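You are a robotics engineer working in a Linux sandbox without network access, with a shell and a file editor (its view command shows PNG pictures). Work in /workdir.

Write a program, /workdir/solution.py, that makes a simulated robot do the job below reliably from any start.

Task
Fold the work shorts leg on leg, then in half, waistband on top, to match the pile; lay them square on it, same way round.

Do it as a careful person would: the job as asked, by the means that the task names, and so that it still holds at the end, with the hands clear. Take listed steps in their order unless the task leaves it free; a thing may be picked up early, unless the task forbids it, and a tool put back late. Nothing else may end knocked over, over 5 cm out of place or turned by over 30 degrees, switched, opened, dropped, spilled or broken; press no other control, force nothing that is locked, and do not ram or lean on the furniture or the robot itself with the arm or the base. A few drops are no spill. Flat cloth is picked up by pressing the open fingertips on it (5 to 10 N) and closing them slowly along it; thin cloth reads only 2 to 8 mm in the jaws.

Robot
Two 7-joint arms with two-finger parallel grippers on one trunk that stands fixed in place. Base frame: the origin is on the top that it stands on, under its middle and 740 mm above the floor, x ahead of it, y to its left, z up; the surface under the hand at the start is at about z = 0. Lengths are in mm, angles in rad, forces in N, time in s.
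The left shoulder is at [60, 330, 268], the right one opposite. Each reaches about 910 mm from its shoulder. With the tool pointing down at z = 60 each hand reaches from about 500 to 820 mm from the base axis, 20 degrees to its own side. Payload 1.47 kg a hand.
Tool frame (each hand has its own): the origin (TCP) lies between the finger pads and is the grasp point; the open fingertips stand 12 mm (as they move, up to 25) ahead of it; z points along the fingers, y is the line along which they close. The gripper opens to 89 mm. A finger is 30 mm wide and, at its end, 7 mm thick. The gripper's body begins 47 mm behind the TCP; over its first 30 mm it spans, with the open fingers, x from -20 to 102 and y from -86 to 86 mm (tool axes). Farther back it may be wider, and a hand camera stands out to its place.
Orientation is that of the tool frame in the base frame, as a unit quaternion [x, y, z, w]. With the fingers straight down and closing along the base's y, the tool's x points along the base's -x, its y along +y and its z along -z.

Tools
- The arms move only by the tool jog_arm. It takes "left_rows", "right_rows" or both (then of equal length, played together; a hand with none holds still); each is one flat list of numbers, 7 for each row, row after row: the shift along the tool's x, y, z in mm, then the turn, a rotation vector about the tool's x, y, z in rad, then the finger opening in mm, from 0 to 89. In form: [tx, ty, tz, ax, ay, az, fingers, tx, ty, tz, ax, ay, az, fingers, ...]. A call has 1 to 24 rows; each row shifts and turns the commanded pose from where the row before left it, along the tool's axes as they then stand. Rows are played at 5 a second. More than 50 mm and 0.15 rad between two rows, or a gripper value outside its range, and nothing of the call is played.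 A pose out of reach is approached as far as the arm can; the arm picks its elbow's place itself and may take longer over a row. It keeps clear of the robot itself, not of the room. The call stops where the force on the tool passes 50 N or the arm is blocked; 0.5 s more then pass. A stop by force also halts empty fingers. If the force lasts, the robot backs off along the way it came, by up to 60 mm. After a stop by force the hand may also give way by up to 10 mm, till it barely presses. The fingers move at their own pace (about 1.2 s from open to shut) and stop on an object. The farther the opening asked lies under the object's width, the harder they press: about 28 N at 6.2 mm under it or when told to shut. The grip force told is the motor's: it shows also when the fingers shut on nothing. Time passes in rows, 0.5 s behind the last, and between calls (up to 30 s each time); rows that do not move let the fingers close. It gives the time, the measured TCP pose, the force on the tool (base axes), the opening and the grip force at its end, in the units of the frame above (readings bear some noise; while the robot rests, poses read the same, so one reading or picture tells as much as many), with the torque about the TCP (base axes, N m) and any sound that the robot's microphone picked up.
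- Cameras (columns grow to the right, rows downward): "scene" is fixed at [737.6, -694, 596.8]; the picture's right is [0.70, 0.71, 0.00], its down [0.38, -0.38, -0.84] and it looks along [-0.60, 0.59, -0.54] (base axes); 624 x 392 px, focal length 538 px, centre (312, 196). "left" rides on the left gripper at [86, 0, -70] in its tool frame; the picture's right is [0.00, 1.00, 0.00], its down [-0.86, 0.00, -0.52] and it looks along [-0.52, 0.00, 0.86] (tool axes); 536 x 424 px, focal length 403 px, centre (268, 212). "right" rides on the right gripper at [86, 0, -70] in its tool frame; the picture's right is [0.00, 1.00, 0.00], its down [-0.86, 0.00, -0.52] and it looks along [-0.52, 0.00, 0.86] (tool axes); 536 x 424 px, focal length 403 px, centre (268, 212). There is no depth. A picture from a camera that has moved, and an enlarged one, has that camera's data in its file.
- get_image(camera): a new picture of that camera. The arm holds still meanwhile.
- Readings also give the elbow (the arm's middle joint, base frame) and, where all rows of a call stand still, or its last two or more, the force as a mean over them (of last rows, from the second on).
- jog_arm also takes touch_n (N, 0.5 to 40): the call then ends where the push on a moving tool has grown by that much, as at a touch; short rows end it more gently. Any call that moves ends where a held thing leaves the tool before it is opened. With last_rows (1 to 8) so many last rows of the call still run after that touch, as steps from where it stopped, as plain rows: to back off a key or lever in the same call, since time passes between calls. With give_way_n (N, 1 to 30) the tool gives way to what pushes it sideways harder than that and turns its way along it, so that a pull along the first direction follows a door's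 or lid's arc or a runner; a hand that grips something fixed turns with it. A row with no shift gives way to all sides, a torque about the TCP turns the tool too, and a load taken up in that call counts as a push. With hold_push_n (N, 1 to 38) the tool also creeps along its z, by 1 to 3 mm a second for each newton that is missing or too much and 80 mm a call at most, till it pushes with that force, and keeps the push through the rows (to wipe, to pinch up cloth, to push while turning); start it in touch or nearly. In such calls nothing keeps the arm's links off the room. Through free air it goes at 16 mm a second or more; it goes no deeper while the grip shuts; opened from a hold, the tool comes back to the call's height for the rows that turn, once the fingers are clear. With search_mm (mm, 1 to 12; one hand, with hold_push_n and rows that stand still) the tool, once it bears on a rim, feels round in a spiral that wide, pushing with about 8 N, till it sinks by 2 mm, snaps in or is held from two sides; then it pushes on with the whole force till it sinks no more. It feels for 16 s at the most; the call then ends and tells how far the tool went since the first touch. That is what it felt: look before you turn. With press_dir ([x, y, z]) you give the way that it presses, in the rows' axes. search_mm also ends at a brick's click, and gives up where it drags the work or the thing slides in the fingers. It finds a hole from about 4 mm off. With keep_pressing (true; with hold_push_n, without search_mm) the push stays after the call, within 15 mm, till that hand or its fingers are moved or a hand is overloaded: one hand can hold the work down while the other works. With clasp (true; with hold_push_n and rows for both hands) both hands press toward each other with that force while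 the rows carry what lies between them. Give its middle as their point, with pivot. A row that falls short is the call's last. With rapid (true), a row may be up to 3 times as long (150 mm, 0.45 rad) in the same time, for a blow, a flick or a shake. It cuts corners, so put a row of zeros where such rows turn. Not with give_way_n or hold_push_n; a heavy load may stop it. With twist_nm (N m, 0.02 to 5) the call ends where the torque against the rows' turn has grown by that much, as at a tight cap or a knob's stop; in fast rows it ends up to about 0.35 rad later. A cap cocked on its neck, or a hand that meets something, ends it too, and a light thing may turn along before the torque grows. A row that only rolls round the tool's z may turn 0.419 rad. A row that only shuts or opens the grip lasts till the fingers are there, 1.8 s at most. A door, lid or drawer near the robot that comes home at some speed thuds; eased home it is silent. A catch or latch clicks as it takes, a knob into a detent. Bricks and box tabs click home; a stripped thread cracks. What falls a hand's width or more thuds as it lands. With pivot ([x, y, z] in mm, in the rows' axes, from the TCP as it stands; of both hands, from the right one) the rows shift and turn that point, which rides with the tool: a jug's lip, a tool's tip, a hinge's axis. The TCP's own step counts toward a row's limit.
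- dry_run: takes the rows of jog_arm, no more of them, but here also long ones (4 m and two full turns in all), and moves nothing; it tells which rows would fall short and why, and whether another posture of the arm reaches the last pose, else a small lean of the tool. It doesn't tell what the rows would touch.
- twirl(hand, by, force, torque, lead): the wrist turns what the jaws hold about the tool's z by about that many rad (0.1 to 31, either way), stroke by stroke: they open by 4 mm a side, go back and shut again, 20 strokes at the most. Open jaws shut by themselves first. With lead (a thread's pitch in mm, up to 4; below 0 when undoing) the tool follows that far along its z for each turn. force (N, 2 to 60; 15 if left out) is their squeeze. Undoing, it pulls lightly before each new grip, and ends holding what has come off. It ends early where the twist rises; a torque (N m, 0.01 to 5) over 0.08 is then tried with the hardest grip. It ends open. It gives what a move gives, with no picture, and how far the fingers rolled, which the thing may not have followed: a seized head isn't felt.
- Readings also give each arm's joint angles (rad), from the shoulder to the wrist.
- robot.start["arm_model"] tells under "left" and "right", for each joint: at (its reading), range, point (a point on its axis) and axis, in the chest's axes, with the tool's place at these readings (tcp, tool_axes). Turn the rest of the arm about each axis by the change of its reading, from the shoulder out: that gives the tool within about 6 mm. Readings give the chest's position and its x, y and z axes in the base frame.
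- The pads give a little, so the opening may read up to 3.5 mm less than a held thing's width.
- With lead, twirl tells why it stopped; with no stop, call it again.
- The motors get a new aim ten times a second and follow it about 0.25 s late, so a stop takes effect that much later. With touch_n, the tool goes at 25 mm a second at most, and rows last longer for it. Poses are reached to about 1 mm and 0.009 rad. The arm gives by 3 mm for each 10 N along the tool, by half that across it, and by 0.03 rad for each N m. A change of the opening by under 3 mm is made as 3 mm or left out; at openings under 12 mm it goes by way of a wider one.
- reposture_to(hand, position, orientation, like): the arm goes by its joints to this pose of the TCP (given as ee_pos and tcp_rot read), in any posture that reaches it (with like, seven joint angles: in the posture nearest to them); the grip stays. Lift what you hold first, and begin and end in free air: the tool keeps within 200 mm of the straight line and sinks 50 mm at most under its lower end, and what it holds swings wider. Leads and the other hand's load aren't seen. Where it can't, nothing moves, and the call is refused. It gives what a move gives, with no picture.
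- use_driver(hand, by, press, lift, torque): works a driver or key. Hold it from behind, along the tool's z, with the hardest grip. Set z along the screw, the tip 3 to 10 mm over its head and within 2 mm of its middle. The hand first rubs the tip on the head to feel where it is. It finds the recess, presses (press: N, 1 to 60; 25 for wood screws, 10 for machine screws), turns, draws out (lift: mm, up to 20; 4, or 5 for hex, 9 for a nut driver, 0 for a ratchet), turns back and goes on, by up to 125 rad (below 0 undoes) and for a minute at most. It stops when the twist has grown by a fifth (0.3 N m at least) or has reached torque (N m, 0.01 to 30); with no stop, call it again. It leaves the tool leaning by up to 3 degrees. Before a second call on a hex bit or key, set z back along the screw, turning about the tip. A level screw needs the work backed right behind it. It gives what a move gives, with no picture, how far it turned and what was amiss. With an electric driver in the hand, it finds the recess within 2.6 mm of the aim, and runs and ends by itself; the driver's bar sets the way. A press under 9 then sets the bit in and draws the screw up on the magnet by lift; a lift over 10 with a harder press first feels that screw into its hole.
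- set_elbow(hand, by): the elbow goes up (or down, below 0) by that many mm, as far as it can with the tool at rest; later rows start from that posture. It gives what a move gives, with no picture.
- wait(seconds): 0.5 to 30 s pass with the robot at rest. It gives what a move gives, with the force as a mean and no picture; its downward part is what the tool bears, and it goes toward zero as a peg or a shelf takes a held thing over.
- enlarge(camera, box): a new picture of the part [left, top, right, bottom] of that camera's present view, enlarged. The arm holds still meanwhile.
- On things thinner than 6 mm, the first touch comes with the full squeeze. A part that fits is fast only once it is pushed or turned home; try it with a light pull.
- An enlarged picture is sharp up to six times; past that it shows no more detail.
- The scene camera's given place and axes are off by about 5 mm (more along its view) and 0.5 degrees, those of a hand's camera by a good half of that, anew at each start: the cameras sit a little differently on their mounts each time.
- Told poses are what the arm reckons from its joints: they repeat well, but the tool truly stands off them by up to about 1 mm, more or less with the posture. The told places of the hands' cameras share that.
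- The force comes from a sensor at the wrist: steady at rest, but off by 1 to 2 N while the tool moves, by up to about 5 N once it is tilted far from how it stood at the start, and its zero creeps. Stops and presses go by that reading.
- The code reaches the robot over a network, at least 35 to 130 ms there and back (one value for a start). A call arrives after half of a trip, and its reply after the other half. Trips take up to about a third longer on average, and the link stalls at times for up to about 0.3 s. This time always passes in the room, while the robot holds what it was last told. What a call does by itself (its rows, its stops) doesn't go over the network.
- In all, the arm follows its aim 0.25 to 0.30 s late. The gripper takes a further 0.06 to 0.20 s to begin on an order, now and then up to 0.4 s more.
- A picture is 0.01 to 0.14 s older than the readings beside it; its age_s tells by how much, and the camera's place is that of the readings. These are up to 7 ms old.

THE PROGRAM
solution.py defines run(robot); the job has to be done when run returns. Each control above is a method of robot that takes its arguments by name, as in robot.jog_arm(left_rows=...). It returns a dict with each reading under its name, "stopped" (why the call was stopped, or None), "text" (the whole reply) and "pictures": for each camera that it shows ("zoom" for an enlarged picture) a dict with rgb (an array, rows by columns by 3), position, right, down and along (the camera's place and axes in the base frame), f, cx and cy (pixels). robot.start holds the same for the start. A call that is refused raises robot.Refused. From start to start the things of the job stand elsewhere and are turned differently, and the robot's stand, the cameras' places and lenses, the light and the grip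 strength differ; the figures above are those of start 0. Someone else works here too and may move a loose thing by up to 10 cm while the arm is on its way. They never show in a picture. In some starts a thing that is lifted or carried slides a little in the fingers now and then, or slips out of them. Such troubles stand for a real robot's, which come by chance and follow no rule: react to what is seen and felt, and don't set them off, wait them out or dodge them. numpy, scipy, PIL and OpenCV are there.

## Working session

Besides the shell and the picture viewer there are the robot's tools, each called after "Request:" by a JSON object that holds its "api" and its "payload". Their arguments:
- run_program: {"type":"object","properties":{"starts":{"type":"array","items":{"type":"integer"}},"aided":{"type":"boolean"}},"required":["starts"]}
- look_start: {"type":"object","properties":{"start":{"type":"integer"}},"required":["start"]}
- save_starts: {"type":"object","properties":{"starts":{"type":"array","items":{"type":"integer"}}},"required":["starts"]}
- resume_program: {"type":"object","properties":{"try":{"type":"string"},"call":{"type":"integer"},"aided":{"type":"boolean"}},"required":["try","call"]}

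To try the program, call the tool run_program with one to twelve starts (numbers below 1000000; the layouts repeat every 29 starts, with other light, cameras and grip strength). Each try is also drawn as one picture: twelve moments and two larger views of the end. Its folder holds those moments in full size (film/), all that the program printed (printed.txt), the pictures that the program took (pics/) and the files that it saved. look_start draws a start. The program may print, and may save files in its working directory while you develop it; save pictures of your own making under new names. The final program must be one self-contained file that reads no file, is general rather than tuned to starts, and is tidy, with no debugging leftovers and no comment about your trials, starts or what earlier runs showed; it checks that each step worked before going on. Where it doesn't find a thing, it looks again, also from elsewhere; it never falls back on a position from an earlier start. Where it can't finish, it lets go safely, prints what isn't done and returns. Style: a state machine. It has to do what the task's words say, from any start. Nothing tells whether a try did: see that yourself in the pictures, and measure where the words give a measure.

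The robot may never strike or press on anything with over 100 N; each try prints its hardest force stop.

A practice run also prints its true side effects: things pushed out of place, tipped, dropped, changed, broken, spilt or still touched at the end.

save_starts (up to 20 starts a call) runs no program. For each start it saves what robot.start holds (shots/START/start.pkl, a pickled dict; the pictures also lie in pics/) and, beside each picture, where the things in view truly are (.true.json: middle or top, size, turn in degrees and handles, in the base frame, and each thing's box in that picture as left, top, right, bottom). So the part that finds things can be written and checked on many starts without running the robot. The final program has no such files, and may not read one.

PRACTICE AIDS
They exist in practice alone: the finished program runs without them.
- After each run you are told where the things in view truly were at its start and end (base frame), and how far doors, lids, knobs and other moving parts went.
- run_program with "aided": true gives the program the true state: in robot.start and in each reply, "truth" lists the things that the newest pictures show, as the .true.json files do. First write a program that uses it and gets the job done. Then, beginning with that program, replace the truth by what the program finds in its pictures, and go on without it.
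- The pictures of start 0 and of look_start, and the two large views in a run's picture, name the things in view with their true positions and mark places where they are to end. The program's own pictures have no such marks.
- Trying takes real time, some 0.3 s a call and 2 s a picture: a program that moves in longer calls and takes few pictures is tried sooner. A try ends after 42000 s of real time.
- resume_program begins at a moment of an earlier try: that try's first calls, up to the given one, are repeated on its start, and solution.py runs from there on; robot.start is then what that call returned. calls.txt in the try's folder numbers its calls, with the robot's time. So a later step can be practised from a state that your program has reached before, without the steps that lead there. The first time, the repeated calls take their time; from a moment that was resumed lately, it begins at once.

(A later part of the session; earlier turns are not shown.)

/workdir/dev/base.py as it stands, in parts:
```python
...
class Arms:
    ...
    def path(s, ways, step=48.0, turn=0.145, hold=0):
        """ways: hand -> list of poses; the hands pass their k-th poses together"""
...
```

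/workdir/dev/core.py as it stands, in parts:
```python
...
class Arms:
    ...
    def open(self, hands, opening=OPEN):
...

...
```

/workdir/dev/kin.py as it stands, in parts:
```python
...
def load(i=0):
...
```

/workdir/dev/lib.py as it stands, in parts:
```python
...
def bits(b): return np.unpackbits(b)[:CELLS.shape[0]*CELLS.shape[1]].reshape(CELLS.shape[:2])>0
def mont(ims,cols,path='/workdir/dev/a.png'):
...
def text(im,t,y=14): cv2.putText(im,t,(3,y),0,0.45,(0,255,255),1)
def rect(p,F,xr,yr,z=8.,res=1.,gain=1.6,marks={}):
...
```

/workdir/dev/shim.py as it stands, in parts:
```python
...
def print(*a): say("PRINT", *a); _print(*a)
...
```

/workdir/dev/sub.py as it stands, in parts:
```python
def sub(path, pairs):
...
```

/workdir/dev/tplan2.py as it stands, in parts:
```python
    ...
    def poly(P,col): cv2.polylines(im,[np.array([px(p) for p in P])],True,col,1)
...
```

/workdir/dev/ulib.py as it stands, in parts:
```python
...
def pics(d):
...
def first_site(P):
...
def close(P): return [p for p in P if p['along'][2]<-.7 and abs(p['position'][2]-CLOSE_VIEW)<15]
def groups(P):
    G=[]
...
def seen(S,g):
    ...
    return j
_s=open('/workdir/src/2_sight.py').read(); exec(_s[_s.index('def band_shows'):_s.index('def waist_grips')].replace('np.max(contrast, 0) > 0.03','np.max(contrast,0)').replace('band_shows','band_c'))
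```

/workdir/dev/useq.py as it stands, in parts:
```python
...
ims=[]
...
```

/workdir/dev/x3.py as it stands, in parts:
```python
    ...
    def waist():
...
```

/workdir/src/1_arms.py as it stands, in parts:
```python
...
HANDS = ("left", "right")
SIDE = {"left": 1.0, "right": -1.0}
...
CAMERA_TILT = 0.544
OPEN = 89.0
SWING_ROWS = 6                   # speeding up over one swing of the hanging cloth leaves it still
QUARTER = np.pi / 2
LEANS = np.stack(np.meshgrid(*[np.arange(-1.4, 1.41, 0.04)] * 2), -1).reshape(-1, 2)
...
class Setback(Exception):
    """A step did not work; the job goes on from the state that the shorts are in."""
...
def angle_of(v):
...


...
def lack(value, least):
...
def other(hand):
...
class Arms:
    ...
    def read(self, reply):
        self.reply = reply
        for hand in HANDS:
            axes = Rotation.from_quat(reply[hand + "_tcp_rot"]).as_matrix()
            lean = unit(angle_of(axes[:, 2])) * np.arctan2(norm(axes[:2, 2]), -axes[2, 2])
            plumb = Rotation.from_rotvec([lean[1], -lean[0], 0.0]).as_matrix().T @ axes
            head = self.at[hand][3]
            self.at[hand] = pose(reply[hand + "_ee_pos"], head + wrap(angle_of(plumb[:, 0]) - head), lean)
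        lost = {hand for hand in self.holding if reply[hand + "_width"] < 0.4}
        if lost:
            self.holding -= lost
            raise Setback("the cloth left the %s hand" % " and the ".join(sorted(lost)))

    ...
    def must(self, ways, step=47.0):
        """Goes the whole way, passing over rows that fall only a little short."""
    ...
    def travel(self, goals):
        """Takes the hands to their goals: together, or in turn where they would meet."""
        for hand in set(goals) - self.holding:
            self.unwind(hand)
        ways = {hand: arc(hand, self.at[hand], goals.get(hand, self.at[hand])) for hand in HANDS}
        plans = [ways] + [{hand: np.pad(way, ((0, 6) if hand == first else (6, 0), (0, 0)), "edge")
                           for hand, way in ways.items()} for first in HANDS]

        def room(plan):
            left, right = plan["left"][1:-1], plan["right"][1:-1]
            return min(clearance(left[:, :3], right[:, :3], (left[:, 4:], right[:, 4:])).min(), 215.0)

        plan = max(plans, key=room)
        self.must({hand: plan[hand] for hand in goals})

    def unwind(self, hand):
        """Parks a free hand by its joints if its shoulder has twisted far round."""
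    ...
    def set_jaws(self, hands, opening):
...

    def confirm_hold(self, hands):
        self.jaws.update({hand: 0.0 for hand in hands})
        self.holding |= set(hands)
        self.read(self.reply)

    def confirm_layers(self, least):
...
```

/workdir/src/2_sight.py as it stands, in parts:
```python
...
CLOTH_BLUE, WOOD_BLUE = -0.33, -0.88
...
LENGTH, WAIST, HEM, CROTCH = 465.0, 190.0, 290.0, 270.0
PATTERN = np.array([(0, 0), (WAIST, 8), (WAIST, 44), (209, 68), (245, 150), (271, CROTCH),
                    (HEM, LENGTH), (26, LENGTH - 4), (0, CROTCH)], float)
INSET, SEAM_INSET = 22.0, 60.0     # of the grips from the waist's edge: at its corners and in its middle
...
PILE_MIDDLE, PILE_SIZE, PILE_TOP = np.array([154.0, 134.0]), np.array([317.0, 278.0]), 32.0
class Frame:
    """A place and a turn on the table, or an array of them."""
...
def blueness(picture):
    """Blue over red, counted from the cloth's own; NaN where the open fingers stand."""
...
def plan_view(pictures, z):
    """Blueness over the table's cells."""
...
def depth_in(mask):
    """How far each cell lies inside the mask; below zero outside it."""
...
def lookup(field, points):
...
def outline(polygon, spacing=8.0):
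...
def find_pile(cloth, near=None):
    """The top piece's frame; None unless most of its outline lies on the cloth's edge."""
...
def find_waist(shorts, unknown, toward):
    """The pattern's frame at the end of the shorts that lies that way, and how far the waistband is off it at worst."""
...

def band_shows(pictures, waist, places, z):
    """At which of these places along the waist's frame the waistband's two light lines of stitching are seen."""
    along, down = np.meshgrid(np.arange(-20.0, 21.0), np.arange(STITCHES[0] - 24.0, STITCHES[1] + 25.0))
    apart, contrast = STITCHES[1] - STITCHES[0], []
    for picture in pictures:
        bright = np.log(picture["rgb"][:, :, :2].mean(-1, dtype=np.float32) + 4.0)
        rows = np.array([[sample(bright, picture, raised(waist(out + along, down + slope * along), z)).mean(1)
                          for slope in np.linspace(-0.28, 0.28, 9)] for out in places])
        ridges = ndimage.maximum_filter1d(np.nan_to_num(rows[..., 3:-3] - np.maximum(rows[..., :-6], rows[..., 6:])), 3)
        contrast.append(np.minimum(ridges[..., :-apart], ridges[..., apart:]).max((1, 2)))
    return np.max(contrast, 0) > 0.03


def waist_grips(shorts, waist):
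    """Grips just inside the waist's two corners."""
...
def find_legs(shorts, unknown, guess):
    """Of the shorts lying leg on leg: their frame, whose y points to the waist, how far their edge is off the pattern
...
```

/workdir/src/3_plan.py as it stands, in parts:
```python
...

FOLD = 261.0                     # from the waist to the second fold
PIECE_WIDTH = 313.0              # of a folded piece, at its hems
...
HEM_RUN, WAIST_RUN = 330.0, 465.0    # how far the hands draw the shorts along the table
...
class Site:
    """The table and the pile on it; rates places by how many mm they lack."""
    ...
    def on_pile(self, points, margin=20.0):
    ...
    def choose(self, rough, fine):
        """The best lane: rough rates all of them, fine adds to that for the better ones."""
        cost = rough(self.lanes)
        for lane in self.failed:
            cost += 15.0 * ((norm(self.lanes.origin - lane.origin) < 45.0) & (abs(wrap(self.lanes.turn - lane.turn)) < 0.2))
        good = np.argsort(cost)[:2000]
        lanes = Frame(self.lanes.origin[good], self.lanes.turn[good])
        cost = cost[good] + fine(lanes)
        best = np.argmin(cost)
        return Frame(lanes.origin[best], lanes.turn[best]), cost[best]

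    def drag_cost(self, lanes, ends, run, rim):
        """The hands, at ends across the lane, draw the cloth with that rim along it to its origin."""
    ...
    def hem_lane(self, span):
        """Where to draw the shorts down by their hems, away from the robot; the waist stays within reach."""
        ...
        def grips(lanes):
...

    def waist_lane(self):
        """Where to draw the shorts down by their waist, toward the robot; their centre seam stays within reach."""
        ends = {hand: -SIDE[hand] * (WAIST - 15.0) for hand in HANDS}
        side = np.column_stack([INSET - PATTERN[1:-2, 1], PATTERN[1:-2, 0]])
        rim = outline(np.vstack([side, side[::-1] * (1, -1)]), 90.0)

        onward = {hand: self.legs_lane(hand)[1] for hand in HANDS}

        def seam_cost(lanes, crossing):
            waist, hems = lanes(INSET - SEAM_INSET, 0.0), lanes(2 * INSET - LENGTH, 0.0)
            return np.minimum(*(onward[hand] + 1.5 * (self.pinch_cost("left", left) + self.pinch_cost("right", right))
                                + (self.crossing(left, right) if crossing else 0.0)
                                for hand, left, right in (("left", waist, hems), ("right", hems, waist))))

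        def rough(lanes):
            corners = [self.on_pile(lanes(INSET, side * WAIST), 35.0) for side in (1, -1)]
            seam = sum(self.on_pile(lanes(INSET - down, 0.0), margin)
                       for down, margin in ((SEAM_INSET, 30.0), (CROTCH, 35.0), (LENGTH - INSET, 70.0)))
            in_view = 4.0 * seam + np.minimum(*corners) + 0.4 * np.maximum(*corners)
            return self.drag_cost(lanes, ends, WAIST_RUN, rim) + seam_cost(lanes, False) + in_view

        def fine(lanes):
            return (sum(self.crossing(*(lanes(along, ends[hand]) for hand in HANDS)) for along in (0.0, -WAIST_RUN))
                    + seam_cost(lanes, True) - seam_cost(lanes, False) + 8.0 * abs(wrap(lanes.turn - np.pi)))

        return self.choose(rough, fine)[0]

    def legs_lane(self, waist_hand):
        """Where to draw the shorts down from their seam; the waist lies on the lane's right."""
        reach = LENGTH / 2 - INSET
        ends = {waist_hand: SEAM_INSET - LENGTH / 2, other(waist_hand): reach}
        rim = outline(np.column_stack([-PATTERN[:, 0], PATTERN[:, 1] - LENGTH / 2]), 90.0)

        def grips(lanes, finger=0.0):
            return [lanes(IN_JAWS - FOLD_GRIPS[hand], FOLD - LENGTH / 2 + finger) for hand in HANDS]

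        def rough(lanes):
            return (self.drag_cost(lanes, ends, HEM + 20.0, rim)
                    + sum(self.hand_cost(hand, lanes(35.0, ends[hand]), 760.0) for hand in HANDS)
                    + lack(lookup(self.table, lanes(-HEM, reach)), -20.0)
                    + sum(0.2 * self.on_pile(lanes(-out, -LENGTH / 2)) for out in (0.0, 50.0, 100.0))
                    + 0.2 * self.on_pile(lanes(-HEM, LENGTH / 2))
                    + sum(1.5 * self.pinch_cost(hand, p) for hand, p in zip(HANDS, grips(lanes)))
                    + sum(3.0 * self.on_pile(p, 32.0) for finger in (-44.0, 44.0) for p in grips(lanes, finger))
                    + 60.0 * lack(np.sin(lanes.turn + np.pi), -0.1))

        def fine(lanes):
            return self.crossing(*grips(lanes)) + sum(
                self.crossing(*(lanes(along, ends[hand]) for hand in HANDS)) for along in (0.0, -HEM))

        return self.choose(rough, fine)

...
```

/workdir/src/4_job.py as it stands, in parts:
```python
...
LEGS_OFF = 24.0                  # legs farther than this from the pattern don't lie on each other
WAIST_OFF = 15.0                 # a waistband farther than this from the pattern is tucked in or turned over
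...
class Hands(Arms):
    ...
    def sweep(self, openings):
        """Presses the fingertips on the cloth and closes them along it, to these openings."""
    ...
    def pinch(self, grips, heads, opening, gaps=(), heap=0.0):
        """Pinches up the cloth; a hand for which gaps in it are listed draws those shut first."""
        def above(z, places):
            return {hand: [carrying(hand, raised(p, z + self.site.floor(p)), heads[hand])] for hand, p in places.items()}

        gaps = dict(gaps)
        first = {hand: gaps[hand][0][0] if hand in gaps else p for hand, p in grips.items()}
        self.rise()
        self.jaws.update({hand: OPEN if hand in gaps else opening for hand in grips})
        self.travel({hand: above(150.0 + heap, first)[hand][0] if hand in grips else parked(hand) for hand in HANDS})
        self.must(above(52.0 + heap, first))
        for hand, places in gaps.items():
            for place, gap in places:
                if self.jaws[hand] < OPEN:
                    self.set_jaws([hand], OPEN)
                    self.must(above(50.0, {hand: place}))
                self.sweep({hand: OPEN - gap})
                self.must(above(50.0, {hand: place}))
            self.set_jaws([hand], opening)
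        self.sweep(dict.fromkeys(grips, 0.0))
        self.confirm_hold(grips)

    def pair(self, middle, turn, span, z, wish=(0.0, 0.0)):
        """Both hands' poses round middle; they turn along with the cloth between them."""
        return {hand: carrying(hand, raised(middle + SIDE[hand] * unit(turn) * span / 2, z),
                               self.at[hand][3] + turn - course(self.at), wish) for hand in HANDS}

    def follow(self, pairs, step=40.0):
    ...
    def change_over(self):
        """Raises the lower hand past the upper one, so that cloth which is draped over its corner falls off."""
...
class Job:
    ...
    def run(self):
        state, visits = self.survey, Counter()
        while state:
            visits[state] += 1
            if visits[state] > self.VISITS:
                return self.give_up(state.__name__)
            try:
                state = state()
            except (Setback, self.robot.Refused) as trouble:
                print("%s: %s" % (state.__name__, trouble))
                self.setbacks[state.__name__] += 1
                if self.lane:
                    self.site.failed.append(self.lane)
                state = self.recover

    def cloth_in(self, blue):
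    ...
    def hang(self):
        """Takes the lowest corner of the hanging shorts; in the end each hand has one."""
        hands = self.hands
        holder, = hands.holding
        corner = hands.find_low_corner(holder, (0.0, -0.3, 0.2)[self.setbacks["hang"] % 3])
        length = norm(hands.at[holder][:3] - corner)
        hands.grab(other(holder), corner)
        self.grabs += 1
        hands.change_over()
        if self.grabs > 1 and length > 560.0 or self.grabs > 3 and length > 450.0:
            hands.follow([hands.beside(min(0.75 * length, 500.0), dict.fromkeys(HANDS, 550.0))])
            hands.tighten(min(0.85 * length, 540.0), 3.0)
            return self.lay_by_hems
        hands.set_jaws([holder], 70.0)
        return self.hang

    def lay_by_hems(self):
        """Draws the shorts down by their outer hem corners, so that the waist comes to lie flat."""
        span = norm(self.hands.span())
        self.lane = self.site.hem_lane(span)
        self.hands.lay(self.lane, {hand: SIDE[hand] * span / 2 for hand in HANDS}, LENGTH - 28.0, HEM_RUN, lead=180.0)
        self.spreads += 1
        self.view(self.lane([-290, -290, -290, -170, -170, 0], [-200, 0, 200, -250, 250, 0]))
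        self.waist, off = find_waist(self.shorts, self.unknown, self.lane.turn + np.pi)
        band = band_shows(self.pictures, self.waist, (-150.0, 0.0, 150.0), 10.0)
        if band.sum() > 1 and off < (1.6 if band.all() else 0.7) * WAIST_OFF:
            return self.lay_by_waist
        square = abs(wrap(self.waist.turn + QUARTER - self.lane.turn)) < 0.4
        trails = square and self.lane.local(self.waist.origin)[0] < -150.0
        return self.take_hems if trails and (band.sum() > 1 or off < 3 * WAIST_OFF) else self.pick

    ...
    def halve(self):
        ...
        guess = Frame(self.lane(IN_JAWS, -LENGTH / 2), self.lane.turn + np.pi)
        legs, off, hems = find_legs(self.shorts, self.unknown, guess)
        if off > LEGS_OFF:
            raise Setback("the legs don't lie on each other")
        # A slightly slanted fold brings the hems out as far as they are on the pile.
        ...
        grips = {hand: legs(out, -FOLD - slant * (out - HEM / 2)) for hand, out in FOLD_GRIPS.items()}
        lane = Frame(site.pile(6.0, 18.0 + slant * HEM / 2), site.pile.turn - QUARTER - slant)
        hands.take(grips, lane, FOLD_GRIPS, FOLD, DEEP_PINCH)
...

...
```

```bash
cd /workdir && cat > dev/t1.py <<'P'
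exec(open('/workdir/dev/ulib.py').read())
ims=[]
for d in ('038_start290','038_start316','038_start315','038_start307'):
    P=pics(d); S=first_site(P)
    ch=Site.choose; last=[]
    def c2(s,r,f):
        x=ch(s,r,f); last.append(x[1]); return x
    Site.choose=c2
    F=Frame((0,0),-QUARTER); im=None
    for p in P[:3]:
        q=dict(p); q['rgb']=p['rgb']*~np.isnan(blueness(p))[...,None]
        a,to=rect(q,F,(-720,720),(-50,740),res=3.,gain=1.3)
        im=a if im is None else np.where(cv2.erode((im.sum(-1)>0).astype(np.uint8),np.ones((3,3)))[...,None]>0,im,a)
    o=[]
    side=np.column_stack([INSET-PATTERN[1:-2,1],PATTERN[1:-2,0]]); rim=np.vstack([side,side[::-1]*(1,-1)])
    for k,col in enumerate([(0,255,0),(0,255,255),(0,128,255),(0,0,255)]):
        l=S.waist_lane(); o.append((np.round(l.origin).tolist(),round(np.degrees(l.turn)),round(last[-1]))); S.failed.append(l); poly(im,to,l(*rim.T),col)
    S.failed=[]
    for h,col in zip(HANDS,[(255,0,255),(255,255,255)]):
        l,c=S.legs_lane(h); o.append((h,round(c))); poly(im,to,l(-PATTERN[:,0],PATTERN[:,1]-LENGTH/2),col)
    Site.choose=ch
    print(d,o); ims.append(im)
mont(ims,2)
P
python3 dev/t1.py
```

```text
038_start290 [([260.0, 260.0], 130, 195), ([200.0, -240.0], 210, 196), ([200.0, 240.0], 150, 202), ([220.0, -300.0], 210, 202), ('left', 77), ('right', 118)]
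038_start316 [([220.0, -280.0], 210, 189), ([220.0, -280.0], 210, 204), ([200.0, -220.0], 210, 212), ([260.0, -240.0], 230, 214), ('left', 63), ('right', 129)]
038_start315 [([200.0, -240.0], 210, 186), ([200.0, -240.0], 210, 201), ([220.0, -300.0], 210, 211), ([200.0, -240.0], 210, 216), ('left', 55), ('right', 119)]
038_start307 [([180.0, 40.0], 150, 8), ([200.0, -240.0], 210, 11), ([300.0, 140.0], 110, 15), ([180.0, -60.0], 200, 18), ('left', 0), ('right', 0)]
```

View /workdir/dev/a.png

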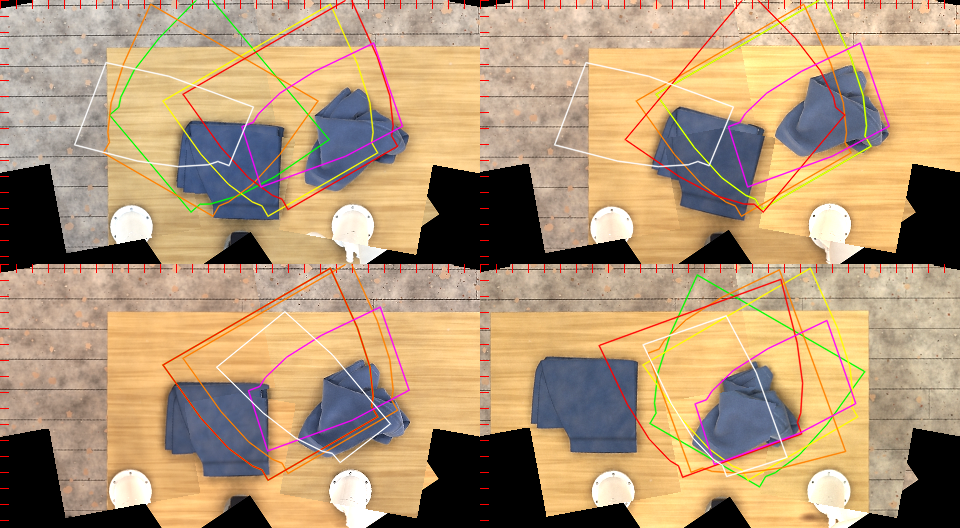

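```bash
cd /workdir && grep -B7 "PRINT lay_by_waist" runs/0[23]*/say.txt | cut -c6-150 | tail -30; cat > dev/t1.py <<'P'
exec(open('/workdir/dev/ulib.py').read())
for d in ('038_start301','038_start307','038_start310'):
    P=pics(d); G=groups(P); print(d,[(g[0]['n'],len(g)) for g in G])
P
python3 dev/t1.py; sed -n 50,85p runs/038_start301/calls.txt | tr '\n' ';' | sed 's/ s jog_arm//g'
```

```text
020_start23/say.txt-  taut 540 T1.0
020_start23/say.txt-LAY_BY_HEMS #52 t98 l381,249,541 w1.8 F1 r381,-291,541 w3.8 F2
020_start23/say.txt-  lay 460,-100 10
020_start23/say.txt-  laid #57 t108 l413,167,33 w1.8 F0 r507,-366,35 w3.8 F3
020_start23/say.txt-  seen 0.61 Oa369,148,8 Ob527,-387,2 Wb190,-350,4 Wa149,24,11 N157,-160,2
020_start23/say.txt-LAY_BY_WAIST #62 t118
020_start23/say.txt-  pinch l169,14 Wa:22 N:174 r211,-335 Wb:26 N:182
020_start23/say.txt:PRINT lay_by_waist: the cloth left the right hand

037_start39/say.txt-  band_shows 111
037_start39/say.txt-LAY_BY_WAIST #52 t118
037_start39/say.txt-  pinch l231,582 Wa:17 N:184 r210,237 Wb:18 N:165
037_start39/say.txt-  shut #56 t138 l232,584,28 w8.5 F7 r209,239,28 w3.7 F8
037_start39/say.txt-   ~r #57 w3.7>2.3 z475
037_start39/say.txt-   ~r #63 w2.3>0.0 z476
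037_start39/say.txt- ! stop lay_by_waist 63 stopped in row 1 (right hand): the held thing left the tool; the commanded pose is now the measured o
037_start39/say.txt:PRINT lay_by_waist: the cloth left the right hand
038_start301 [(4, 3), (70, 1), (112, 1), (164, 2), (187, 1), (236, 1), (287, 2), (308, 2), (329, 1), (352, 1), (381, 2), (398, 1)]
038_start307 [(4, 3), (70, 1), (124, 1), (174, 1), (213, 1), (261, 2), (283, 2), (304, 1), (354, 2), (376, 2), (397, 1), (448, 2), (469, 2), (490, 1), (510, 1), (538, 2), (556, 1), (606, 1), (652, 2), (672, 2), (693, 1), (744, 2), (765, 1), (784, 1), (812, 2), (830, 1)]
038_start310 [(4, 3), (71, 1), (118, 1), (170, 1), (224, 2), (247, 1), (268, 1), (298, 2), (317, 1), (378, 1), (428, 1), (447, 1), (476, 2), (494, 1)]
50 119.3;51 119.4 s get_image;52 123.6;53 124.8;54 126.7;55 137.1;56 138.2 s wait;57 141.1;58 143.5;59 146.8;60 149.4;61 153.8;62 155.9 s wait;63 156.0 s get_image;64 157.0;65 157.1 s get_image;66 158.4;67 158.4 s get_image;68 161.1;69 164.1;70 169.7;71 175.1;72 176.9;73 179.7;74 180.8 s wait;75 182.6;76 185.8;77 187.0 s wait;78 192.4;79 194.1;80 195.7;81 198.0;82 199.2;83 201.2;84 206.3;85 206.4 s get_image;
```

```bash
cd /workdir && cat > dev/t1.py <<'P'
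exec(open('/workdir/dev/ulib.py').read())
import re
ims=[]
for d in sorted(os.path.basename(f) for f in glob.glob('/workdir/runs/038_*')):
    P=pics(d); S=first_site(P)
    calls=[l.split() for l in open(f'/workdir/runs/{d}/calls.txt')]
    ci=[i for i,c in enumerate(calls) if c[3]=='get_image']
    for p,i in zip(P,ci): p['i']=i
    for g in groups(P)[1:]:
        i=g[-1]['i']; seq=calls[i:i+22]
        dt=[(float(b[1])-float(a[1]),b[3][0]) for a,b in zip(seq,seq[1:])]
        s=' '.join(f"{t:.0f}{k if k!='j' else ''}" for t,k in dt)
        if d[-3:] in('301','307','310') and abs(g[0]['position'][2]-740)<20: print(d[9:],g[0]['n'],i+1,s)
P
python3 dev/t1.py
```

```text
301 70 51 4 1 2 10 1w 3 2 3 3 4 2w 0g 1 0g 1 0g 3 3 6 5 2
301 112 85 4 1 4 5 3 4 2w 0g 1 0g 1 0g 3 3 2 6 2 2 6 1 2w
301 164 133 5 1 2 10 5 4 1w 2 3 1w 6 2 2 1 1 2 3 0g 5 1 4
301 187 151 5 1 4 5 3 5 2w 0g 1 0g 1 0g 3 3 6 5 2 2 5 1 2w
301 236 195 3 1 4 6 3 5 2w 0g 1 0g 1 0g 1 0g 3 3 2 6 2 2 5
301 287 244 4 1 2 6 4 3 1w 2 3 1w 5 2 2 2 1 1 3 0g 5 0g 5
301 308 264 5 2 2 5 4 3 1w 2 3 1w 5 2 2 3 1 1 4 0g 4r 5 1
301 329 282 4r 5 1 2 5 6 1w 1 1 1 4 1w 6 2 2 3 2 2 4r 4 0g
301 352 303 6 2 3 5 1 1 2 1 3 5 1 1 1 2 6 4 1w 1 3 1w 5
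307 70 53 5 1 4 10 3 5 2w 0g 1 0g 1 0g 3 3 6 5 2 2 5 1 2w
307 124 97 5 1 4 5 3 5 2w 0g 1 0g 1 0g 3 3 2 5 2 3 6 1 2w
307 174 141 6 1 2 5 1w 2 2 5 1 3 4 2w 0g 1 0g 2 0g 2 3 6 6
307 213 176 5 1 4 5 4 5 2w 0g 1 0g 1 0g 3 3 6 6 2 2 6 1 2w
307 261 222 5 1 2 6 4 3 1w 2 4 1w 5 2 2 3 1 2 3 0g 5 0g 5
307 283 242 5 2 2 10 4 3 1w 2 4 1w 5 2 2 2 2 1 3 0g 5 1 4
307 304 260 5 1 4 10 4 5 2w 0g 1 0g 1 0g 1 0g 3 3 3 5 2 2 3r
307 354 309 4 2 2 10 4 3 1w 2 4 1w 5 2 2 3 1 1 4 0g 2 0g 4
307 376 329 4 1 2 6 4 3 1w 2 4 1w 5 2 2 3 1 1 4 0g 2r 4 1
307 397 347 2r 4 1 4 6 4 4 2w 0g 1 0g 1 0g 1 0g 1 0g 3 3 4 6
307 448 398 5 1 2 7 5 3 1w 2 4 1w 6 2 2 3 1 1 4 0g 5 0g 5
307 469 418 5 1 2 5 4 3 1w 2 4 1w 5 2 2 2 1 1 4 0g 3r 5 1
307 490 436 3r 5 1 2 5 5 1w 1 1 3 1w 5 2 2 2 1 1 3 0g 5 1
307 510 455 5 1 3 5 1 2 2 1 2 5 1 1 1 2 14 4 1w 1 3 1w 5
307 606 548 3 1 4 9 3 5 2w 0g 1 0g 1 0g 3 3 6 5 2 2 5 1 2w
307 652 594 4 2 2 10 4 3 1w 2 4 1w 5 2 2 1 1 1 4 0g 5 0g 5
307 672 614 5 2 2 7 4 3 1w 2 4 1w 5 2 2 3 1 1 4 0g 5 2 3
307 693 632 5 2 3 5 3 5 2w 0g 1 0g 1 0g 1 3 6 5 2 2 5 1 2w
307 744 684 4 2 2 7 4 3 1w 2 4 1w 5 2 2 2 1 1 4 0g 5 1 2
307 765 702 5 1 2 7 5 1w 1 1 1 4 1w 5 2 2 3 1 1 3 0g 5 2
307 784 721 5 2 3 4 1 1 2 1 2 5 1 1 1 2 6 4 1w 1 4 1w 5
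310 71 54 6 1 2 11 6 1w 1 1 1 1w 2 3 5 2w 0g 1 0g 1 0g 3 3
310 118 92 4 1 4 5 4 5 2w 0g 1 0g 1 0g 3 3 2 5 2 2 6 1 2w
310 170 137 5 1 4 5 4 4 2w 0g 1 0g 1 0g 1 0g 1 0g 3 3 6 5 2
310 224 188 4 1 2 9 4 3 1w 2 3 1w 6 2 2 2 1 1 4r 5 0g 6 2
310 247 207 6 2 2 5 6 1w 2 1 1 5 1w 5 2 2 2 1 1 4 0g 5 2
310 268 226 5 2 3 5 1 2 2 1 2 2 4 1 1 1 2 15 4 1w 1 3 1w
310 378 329 4 2 4 5 3 5 2w 0g 1 0g 1 0g 3 3 2 5 2 2 5 1 2w
310 428 377 6 2 2 5 5 1w 1 1 4 1w 6 2 2 2 1 1 4 0g 5 1 3
310 447 395 5 1 3 5 1 2 2 1 2 5 1 1 1 2 10 4 1w 1 3 1w 5
```

```bash
cd /workdir && cat > dev/t1.py <<'P'
exec(open('/workdir/dev/ulib.py').read())
ims=[]
for d,n in (('301',70),('307',174),('310',71),('301',329),('307',490),('310',247)):
    P=pics('038_start'+d); S=first_site(P); g=[g for g in groups(P) if g[0]['n']==n][0]
    j=seen(S,g); l=S.hem_lane(540.); w,off=find_waist(j.shorts,j.unknown,l.turn+np.pi)
    G=waist_grips(j.shorts,w)
    im,to=rect(g[0],w,(-260,260),(-50,170),res=1.,gain=1.6)
    for q in G:
        F=Frame(q,angle_of(G[0]-G[1])); poly(im,to,F([-15,15,15,-15],[-28,-28,28,28]))
    text(im,f"{d} #{n} off{off:.0f}"); ims.append(im); print(np.round(G).tolist())
mont(ims,3)
P
python3 dev/t1.py
```

```text
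[[248.0, -328.0], [246.0, 20.0]]
[[209.0, -345.0], [138.0, -10.0]]
[[228.0, -354.0], [286.0, -1.0]]
[[292.0, -225.0], [372.0, 111.0]]
[[428.0, -332.0], [264.0, -24.0]]
[[257.0, -326.0], [361.0, 14.0]]
```

View /workdir/dev/a.png

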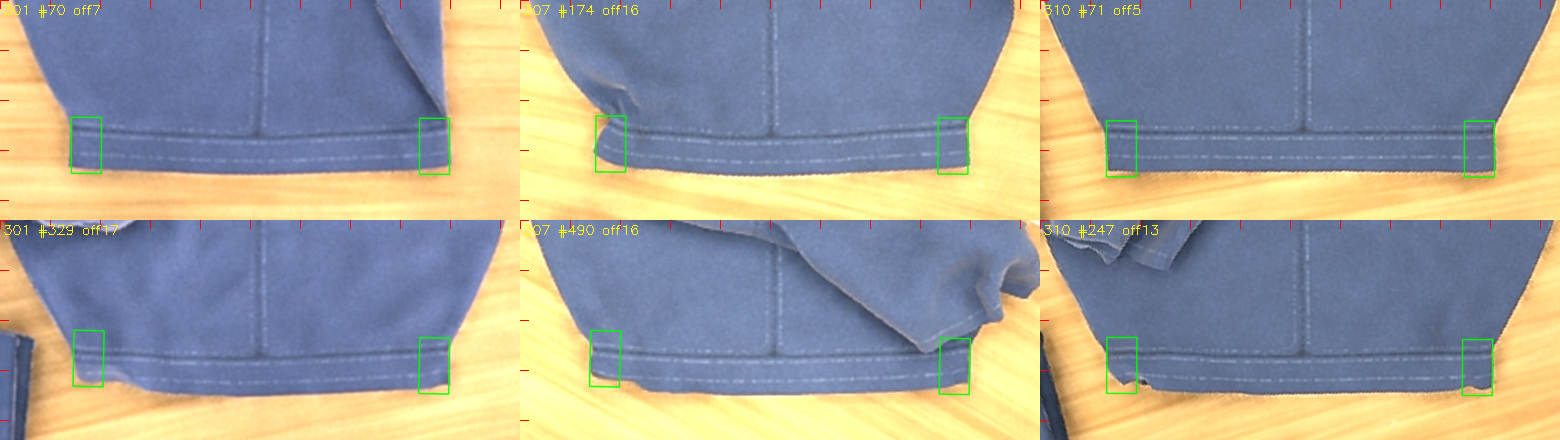

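```bash
cd /workdir && python3 - <<'P'
import glob,re,collections
T=collections.defaultdict(list)
for d in sorted(glob.glob('runs/02[68]*')+glob.glob('runs/03[0-7]*')):
    try: t=open(d+'/say.txt').read()
    except: continue
    seq=[]
    for l in t.split('\n'):
        m=re.match(r'\s+corner \S+ (\w)\w?:(\d+) \S+ L(\d+) held (\w)\w?:(\d+)',l)
        if m:
            a=m[4] if int(m[5])<70 else '-'; b=m[1] if int(m[2])<70 else '-'
            T[a+b].append(int(m[3])); seq.append(f"{a}{b}{m[3]}")
        if l.startswith('PICK'): seq.append('|')
        if l.startswith('LAY_BY_WAIST'): seq.append('ok')
        if l.startswith('TAKE_HEMS'): seq.append('th')
    print(d[5:],*seq)
for k,v in T.items(): print(k,sorted(v))
P
```

```text
026_start29 | -O540 OW663 | OW654 OO689 ok
026_start32 | NO441 OO676 ok
026_start33 | -O533 OO695 OO679 ok
026_start35 | -O525 OO677 | OO630 -O645
026_start38 | -O524 OO660 th ok
026_start44 | -O521 OO682 | OO596 OO661 ok
028_start29 | -O545 OO665 | OO606 OO670 th | OO588 O-660 ok
028_start31 | -O515 OO638 | OO610 OO674 ok
028_start33 | -O535 O-643 ok
028_start35 | -O523 OO655 ok
028_start37 | -O520 OO679 ok
028_start41 | NO436 OO678 ok
030_start37
031_start37
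032_start37
033_start29
034_start37
035_start37
036_start37 | OW585 WO640
037_start36 | -O533 OO682 ok
037_start39 | -O524 OO674 ok WO637 | OO630 OO652 th th th | OO624 OO683 OO673 th ok
037_start42 | -O527 OO648 ok
037_start43 | -O528 O-656 ok
037_start48 | -O543 OO647 ok | OO614 OO666 th ok
037_start51 | -O509 OO667 ok
037_start53 | -O516 OO660 ok
037_start54 | -O517 OO675 ok | NO521 OO670 ok | OO644 OO689
037_start55 | -O543 OO656 th th th | OO593 O-664 OO668 ok th | OO623 OO604 ok
037_start57 | -O516 O-680 ok
037_start58 | NO433 OO672 ok
037_start61 | NO443 OO673 ok
-O [509, 515, 516, 516, 517, 520, 521, 523, 524, 524, 525, 527, 528, 533, 533, 535, 540, 543, 543, 545, 645]
OW [585, 654, 663]
OO [588, 593, 596, 604, 606, 610, 614, 623, 624, 630, 630, 638, 644, 647, 648, 652, 655, 656, 660, 660, 661, 665, 666, 667, 668, 670, 670, 672, 673, 673, 674, 674, 675, 676, 677, 678, 679, 679, 682, 682, 683, 689, 689, 695]
NO [433, 436, 441, 443, 521]
O- [643, 656, 660, 664, 680]
WO [637, 640]
```

```bash
cd /workdir && cat > dev/t1.py <<'P'
exec(open('/workdir/dev/ulib.py').read())
ims=[]
for d,k in (('307',0),('310',0),('300',-2),('306',-2),('311',-2),('313',-2),('317',-2),('308',-2)):
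    P=pics('038_start'+d); S=first_site(P); C=close(P)
    F=find_pile(plan_view([C[k]],28.)>CLOTH_BLUE,S.pile(*PILE_MIDDLE)) or S.pile
    B=Frame(F(*PILE_MIDDLE),F.turn+.017)
    im,to=rect(C[k+1],B,(-200,200),(-180,180),z=45,res=1.,gain=1.6); poly(im,to,B([-158.5,158.5,158.5,-158.5],[-139,-139,139,139])); text(im,d); ims.append(im)
mont(ims,4)
P
python3 dev/t1.py
```

```text
(no output)
```

View /workdir/dev/a.png

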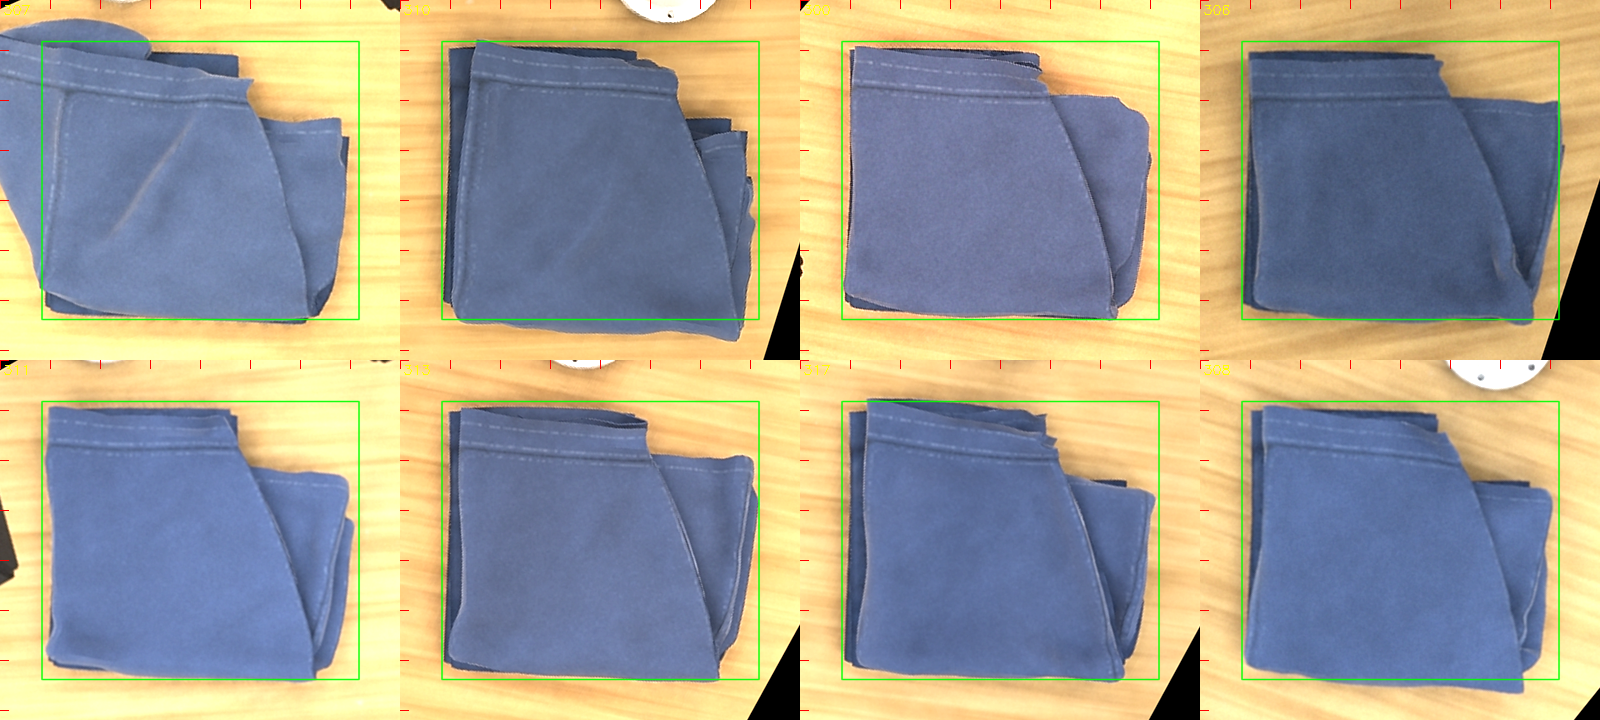

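```bash
cd /workdir && python3 - <<'P'
exec(open('dev/sub.py').read())
sub('src/1_arms.py',[
('''OPEN = 89.0
''','''OPEN = 89.0
EMPTY, SLACK = 0.6, 5.0          # jaws that read less width hold nothing, and with less force they don't squeeze
'''),
('reply[hand + "_width"] < 0.4}','reply[hand + "_width"] < EMPTY}'),
('''        for hand in set(goals) - self.holding:
            self.unwind(hand)
''','''        for hand in set(goals) - self.holding:
            with suppress(self.robot.Refused):
                self.unwind(hand)
'''),
('''    def confirm_hold(self, hands):
        self.jaws.update({hand: 0.0 for hand in hands})
        self.holding |= set(hands)
        self.read(self.reply)
''','''    def has_cloth(self, hand):
        return self.reply[hand + "_width"] >= EMPTY and abs(self.reply[hand + "_gripper_force"]) >= SLACK

    def confirm_hold(self, hands):
        missed = {hand for hand in hands if not self.has_cloth(hand)}
        self.holding = (self.holding | set(hands)) - missed
        if missed:
            raise Setback("the %s hand has no hold of the cloth" % " and the ".join(sorted(missed)))
'''),
])
sub('src/2_sight.py',[
('''def band_shows(''','''def waist_width(shorts, unknown, waist):
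    """How wide the shorts are where the waistband should end; they are wider there if it is tucked under."""
    out = np.arange(-HEM, HEM)
    places = waist(out, PATTERN[2, 1] - 2.0 + 0 * out)
    return np.sum((lookup(depth_in(shorts), places) > 0.0) | (lookup(depth_in(unknown), places) > 0.0) & (abs(out) < WAIST))


def band_shows('''),
])
sub('src/3_plan.py',[
('FOLD = 261.0 ','FOLD = 258.0 '),
('cost += 15.0 * ((norm','cost += 6.0 * ((norm'),
('''            in_view = 4.0 * seam + np.minimum(*corners) + 0.4 * np.maximum(*corners)
            return self.drag_cost(lanes, ends, WAIST_RUN, rim) + seam_cost(lanes, False) + in_view
''','''            in_view = 4.0 * seam + np.minimum(*corners) + 0.4 * np.maximum(*corners)
            return self.drag_cost(lanes, ends, WAIST_RUN, rim) + seam_cost(lanes, False) + in_view
'''),
])
sub('src/4_job.py',[
('''        self.sweep(dict.fromkeys(grips, 0.0))
        self.confirm_hold(grips)
''','''        self.sweep(dict.fromkeys(grips, 0.0))
        missed = {hand: p for hand, p in grips.items() if not self.has_cloth(hand)}
        if missed:
            self.must(above(50.0, missed))
            self.set_jaws(missed, min(opening + 18.0, OPEN))
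            self.sweep(dict.fromkeys(missed, 0.0))
        self.confirm_hold(grips)
'''),
('''"""Pinches up the cloth; a hand for which gaps in it are listed draws those shut first."""''',
 '''"""Pinches up the cloth, after a miss once more; a hand for which gaps are listed draws those shut first."""'''),
('''                if self.lane:
                    self.site.failed.append(self.lane)
                state = self.recover
''','''                if state != self.hang:
                    self.grabs = 0
                state = self.recover
'''),
('''        self.grabs += 1
        hands.change_over()
''','''        hands.change_over()
        hands.confirm_hold([other(holder)])
        self.grabs += 1
'''),
('''        band = band_shows(self.pictures, self.waist, (-150.0, 0.0, 150.0), 10.0)
        if band.sum() > 1 and off < (1.6 if band.all() else 0.7) * WAIST_OFF:
            return self.lay_by_waist
''','''        band = band_shows(self.pictures, self.waist, (-150.0, -100.0, 0.0, 100.0, 150.0), 10.0)
        excess = waist_width(self.shorts, self.unknown, self.waist) - 2 * WAIST
        if band.sum() > 1 and off < 2.1 * WAIST_OFF and -35.0 < excess < (22.0 if off < 0.7 * WAIST_OFF else 9.0):
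            return self.lay_by_waist
'''),
('''        legs, off, hems = find_legs(self.shorts, self.unknown, guess)
        if off > LEGS_OFF:
''','''        legs, off, hems = find_legs(self.shorts, self.unknown | (site.table < 0.0), guess)
        if off > LEGS_OFF:
            site.failed.append(self.lane)
'''),
('site.pile(6.0, 18.0 + slant','site.pile(6.0, 22.0 + slant'),
])
P
cat > dev/t1.py <<'P'
exec(open('/workdir/dev/ulib.py').read())
for d in ('038_start290',):
    P=pics(d); S=first_site(P)
    side=np.column_stack([INSET-PATTERN[1:-2,1],PATTERN[1:-2,0]]); rim=outline(np.vstack([side,side[::-1]*(1,-1)]),90.)
    ends={h:-SIDE[h]*(WAIST-15) for h in HANDS}
    for o,t in (((260,260),130),((200,-240),210),((200,240),150),((220,-300),210)):
        l=Frame(np.array([o],float),np.radians([t]))
        pts=np.vstack([rim,(rim[::2]+rim.mean(0))/2]); X=l(pts[:,:1],pts[:,1:])
        over=lack(lookup(S.table,X),5.)
        print(o,t,'drag',S.drag_cost(l,ends,WAIST_RUN,rim).round(),'pile',S.on_pile(X).mean(0).round(1),'over',over.mean(0).round(),over.max(0).round())
P
python3 dev/t1.py; cat dev/tplan.py | head -30
```

```text
(260, 260) 130 drag [96.] pile [11.7] over [13.] [167.]
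(200, -240) 210 drag [60.] pile [12.9] over [8.] [129.]
(200, 240) 150 drag [69.] pile [12.1] over [9.] [131.]
(220, -300) 210 drag [64.] pile [8.2] over [11.] [149.]
exec(open('/workdir/dev/lib.py').read())
def px(p): return tuple(int(v) for v in ((1000-p[1])/4,(1000-p[0])/4))
def site_of(d):
    n=[i['notes'] for i in load(d) if 'table' in i.get('notes',{})][0]
    return Site(bits(n['table']),Frame(*n['pile']))
C=[]
_ch=Site.choose
def ch(s,*a):
    r=_ch(s,*a); C.append(r[1]); return r
Site.choose=ch
if __name__=='__main__':
  ims=[]
  for d in sys.argv[1:]:
    S=site_of(d)
    im=np.full(CELLS.shape[:2]+(3,),60,np.uint8); im[S.table>0]=(120,170,200); im[S.off_pile<0]=(120,60,30)
    im=cv2.resize(im[::-1,::-1],None,fx=.5,fy=.5,interpolation=cv2.INTER_AREA)
    def poly(P,col): cv2.polylines(im,[np.array([px(p) for p in P])],True,col,1)
    for h in HANDS: cv2.circle(im,px(SHOULDER[h]),16,(255,255,255),-1)
    cv2.circle(im,px((0,0)),12,(0,0,0),-1); cv2.circle(im,px(S.hanging_spot()),4,(255,0,255),-1)
    o=[]
    L=S.hem_lane(540); poly([L(0,-270),L(0,270),L(-HEM_RUN,188),L(-HEM_RUN,-188)],(0,0,255)); o.append(C[-1])
    L=S.waist_lane(); c=C[-1]; poly(L(INSET-PATTERN[:,1],PATTERN[:,0]),(0,160,0)); poly(L(INSET-PATTERN[:,1],-PATTERN[:,0]),(0,160,0)); o.append(c); cv2.circle(im,px(L(-38,0)),4,(0,160,0),-1); print(d,L.origin,round(np.degrees(L.turn)))
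    R=[(S.legs_lane(h),col) for h,col in (('left',(0,255,255)),('right',(255,255,0)))]; o+=[r[0][1] for r in R]; (L,c),col=min(R,key=lambda r:r[0][1]); poly(L(-PATTERN[:,0],PATTERN[:,1]-LENGTH/2),col)
    for g in FOLD_GRIPS.values(): cv2.circle(im,px(L(15-g,FOLD-LENGTH/2)),4,col,-1)
    im=im[45:255,60:430].copy(); text(im,f"{d[9:]}: "+" ".join(str(int(c)) for c in o)); ims.append(im)
  mont(ims,4)
```

```bash
cd /workdir && cat > dev/t1.py <<'P'
exec(open('/workdir/dev/ulib.py').read())
import inspect,textwrap
src=open('/workdir/src/3_plan.py').read(); a=src.index('    def waist_lane'); b=src.index('    def legs_lane')
exec(textwrap.dedent(src[a:b]).replace('waist_lane','wl2').replace('self.legs_lane(hand)[1] for','1.6 * self.legs_lane(hand)[1] for'))
def f(d):
    if d.startswith('038'): S=first_site(pics(d))
    else:
        n=[i['notes'] for i in load(d) if 'table' in i.get('notes',{})][0]; S=Site(bits(n['table']),Frame(*n['pile']))
    r=[(l.origin.astype(int).tolist(),round(np.degrees(l.turn))) for l in (S.waist_lane(),wl2(S))]
    return f"{d[9:]}(L{int(d[9:])%29}) {r[0]}"+(f" -> {r[1]}" if r[0]!=r[1] else '')
from multiprocessing import Pool
D=[os.path.basename(x) for x in sorted(glob.glob('/workdir/runs/02[12]_*')+glob.glob('/workdir/runs/03[78]_*'))]
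with Pool(4) as p: print('; '.join(p.map(f,D)))
P
python3 dev/t1.py
```

```text
29(L0) ([200, -240], 210) -> ([240, 280], 140); 30(L1) ([140, 40], 160); 31(L2) ([200, 200], 160); 32(L3) ([200, -240], 210); 33(L4) ([200, 240], 140); 34(L5) ([200, -240], 210) -> ([160, -40], 190); 35(L6) ([200, 220], 160); 36(L7) ([200, 220], 150); 37(L8) ([160, 40], 150); 38(L9) ([200, -240], 210) -> ([200, 20], 140); 39(L10) ([200, 200], 160); 41(L12) ([200, 240], 150); 43(L14) ([200, 220], 160); 44(L15) ([200, -240], 210) -> ([140, 40], 160); 48(L19) ([200, 20], 150); 51(L22) ([200, 240], 140); 53(L24) ([200, 140], 160); 54(L25) ([200, -240], 210); 55(L26) ([220, -280], 210) -> ([300, 280], 130); 57(L28) ([200, 240], 150); 36(L7) ([200, 220], 150); 39(L10) ([200, 200], 160); 42(L13) ([180, 60], 160); 43(L14) ([200, 220], 160); 48(L19) ([200, 20], 150); 51(L22) ([200, 240], 140); 53(L24) ([200, 140], 160); 54(L25) ([200, -240], 210); 55(L26) ([220, -280], 210) -> ([300, 280], 130); 57(L28) ([200, 240], 150); 58(L0) ([200, -240], 210) -> ([260, 260], 130); 61(L3) ([200, -240], 210); 290(L0) ([260, 260], 130); 300(L10) ([200, 200], 160); 301(L11) ([200, -240], 210) -> ([200, 0], 140); 306(L16) ([200, -240], 210) -> ([160, 40], 160); 307(L17) ([180, 40], 150); 308(L18) ([200, -240], 210); 310(L20) ([200, -240], 210); 311(L21) ([160, 40], 160); 313(L23) ([160, 20], 150); 315(L25) ([200, -240], 210); 316(L26) ([220, -280], 210) -> ([320, 260], 120); 317(L27) ([200, 0], 140)
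```

```bash
cd /workdir && python3 dev/useq.py 038_start290 038_start316
```

```text
(no output)
```

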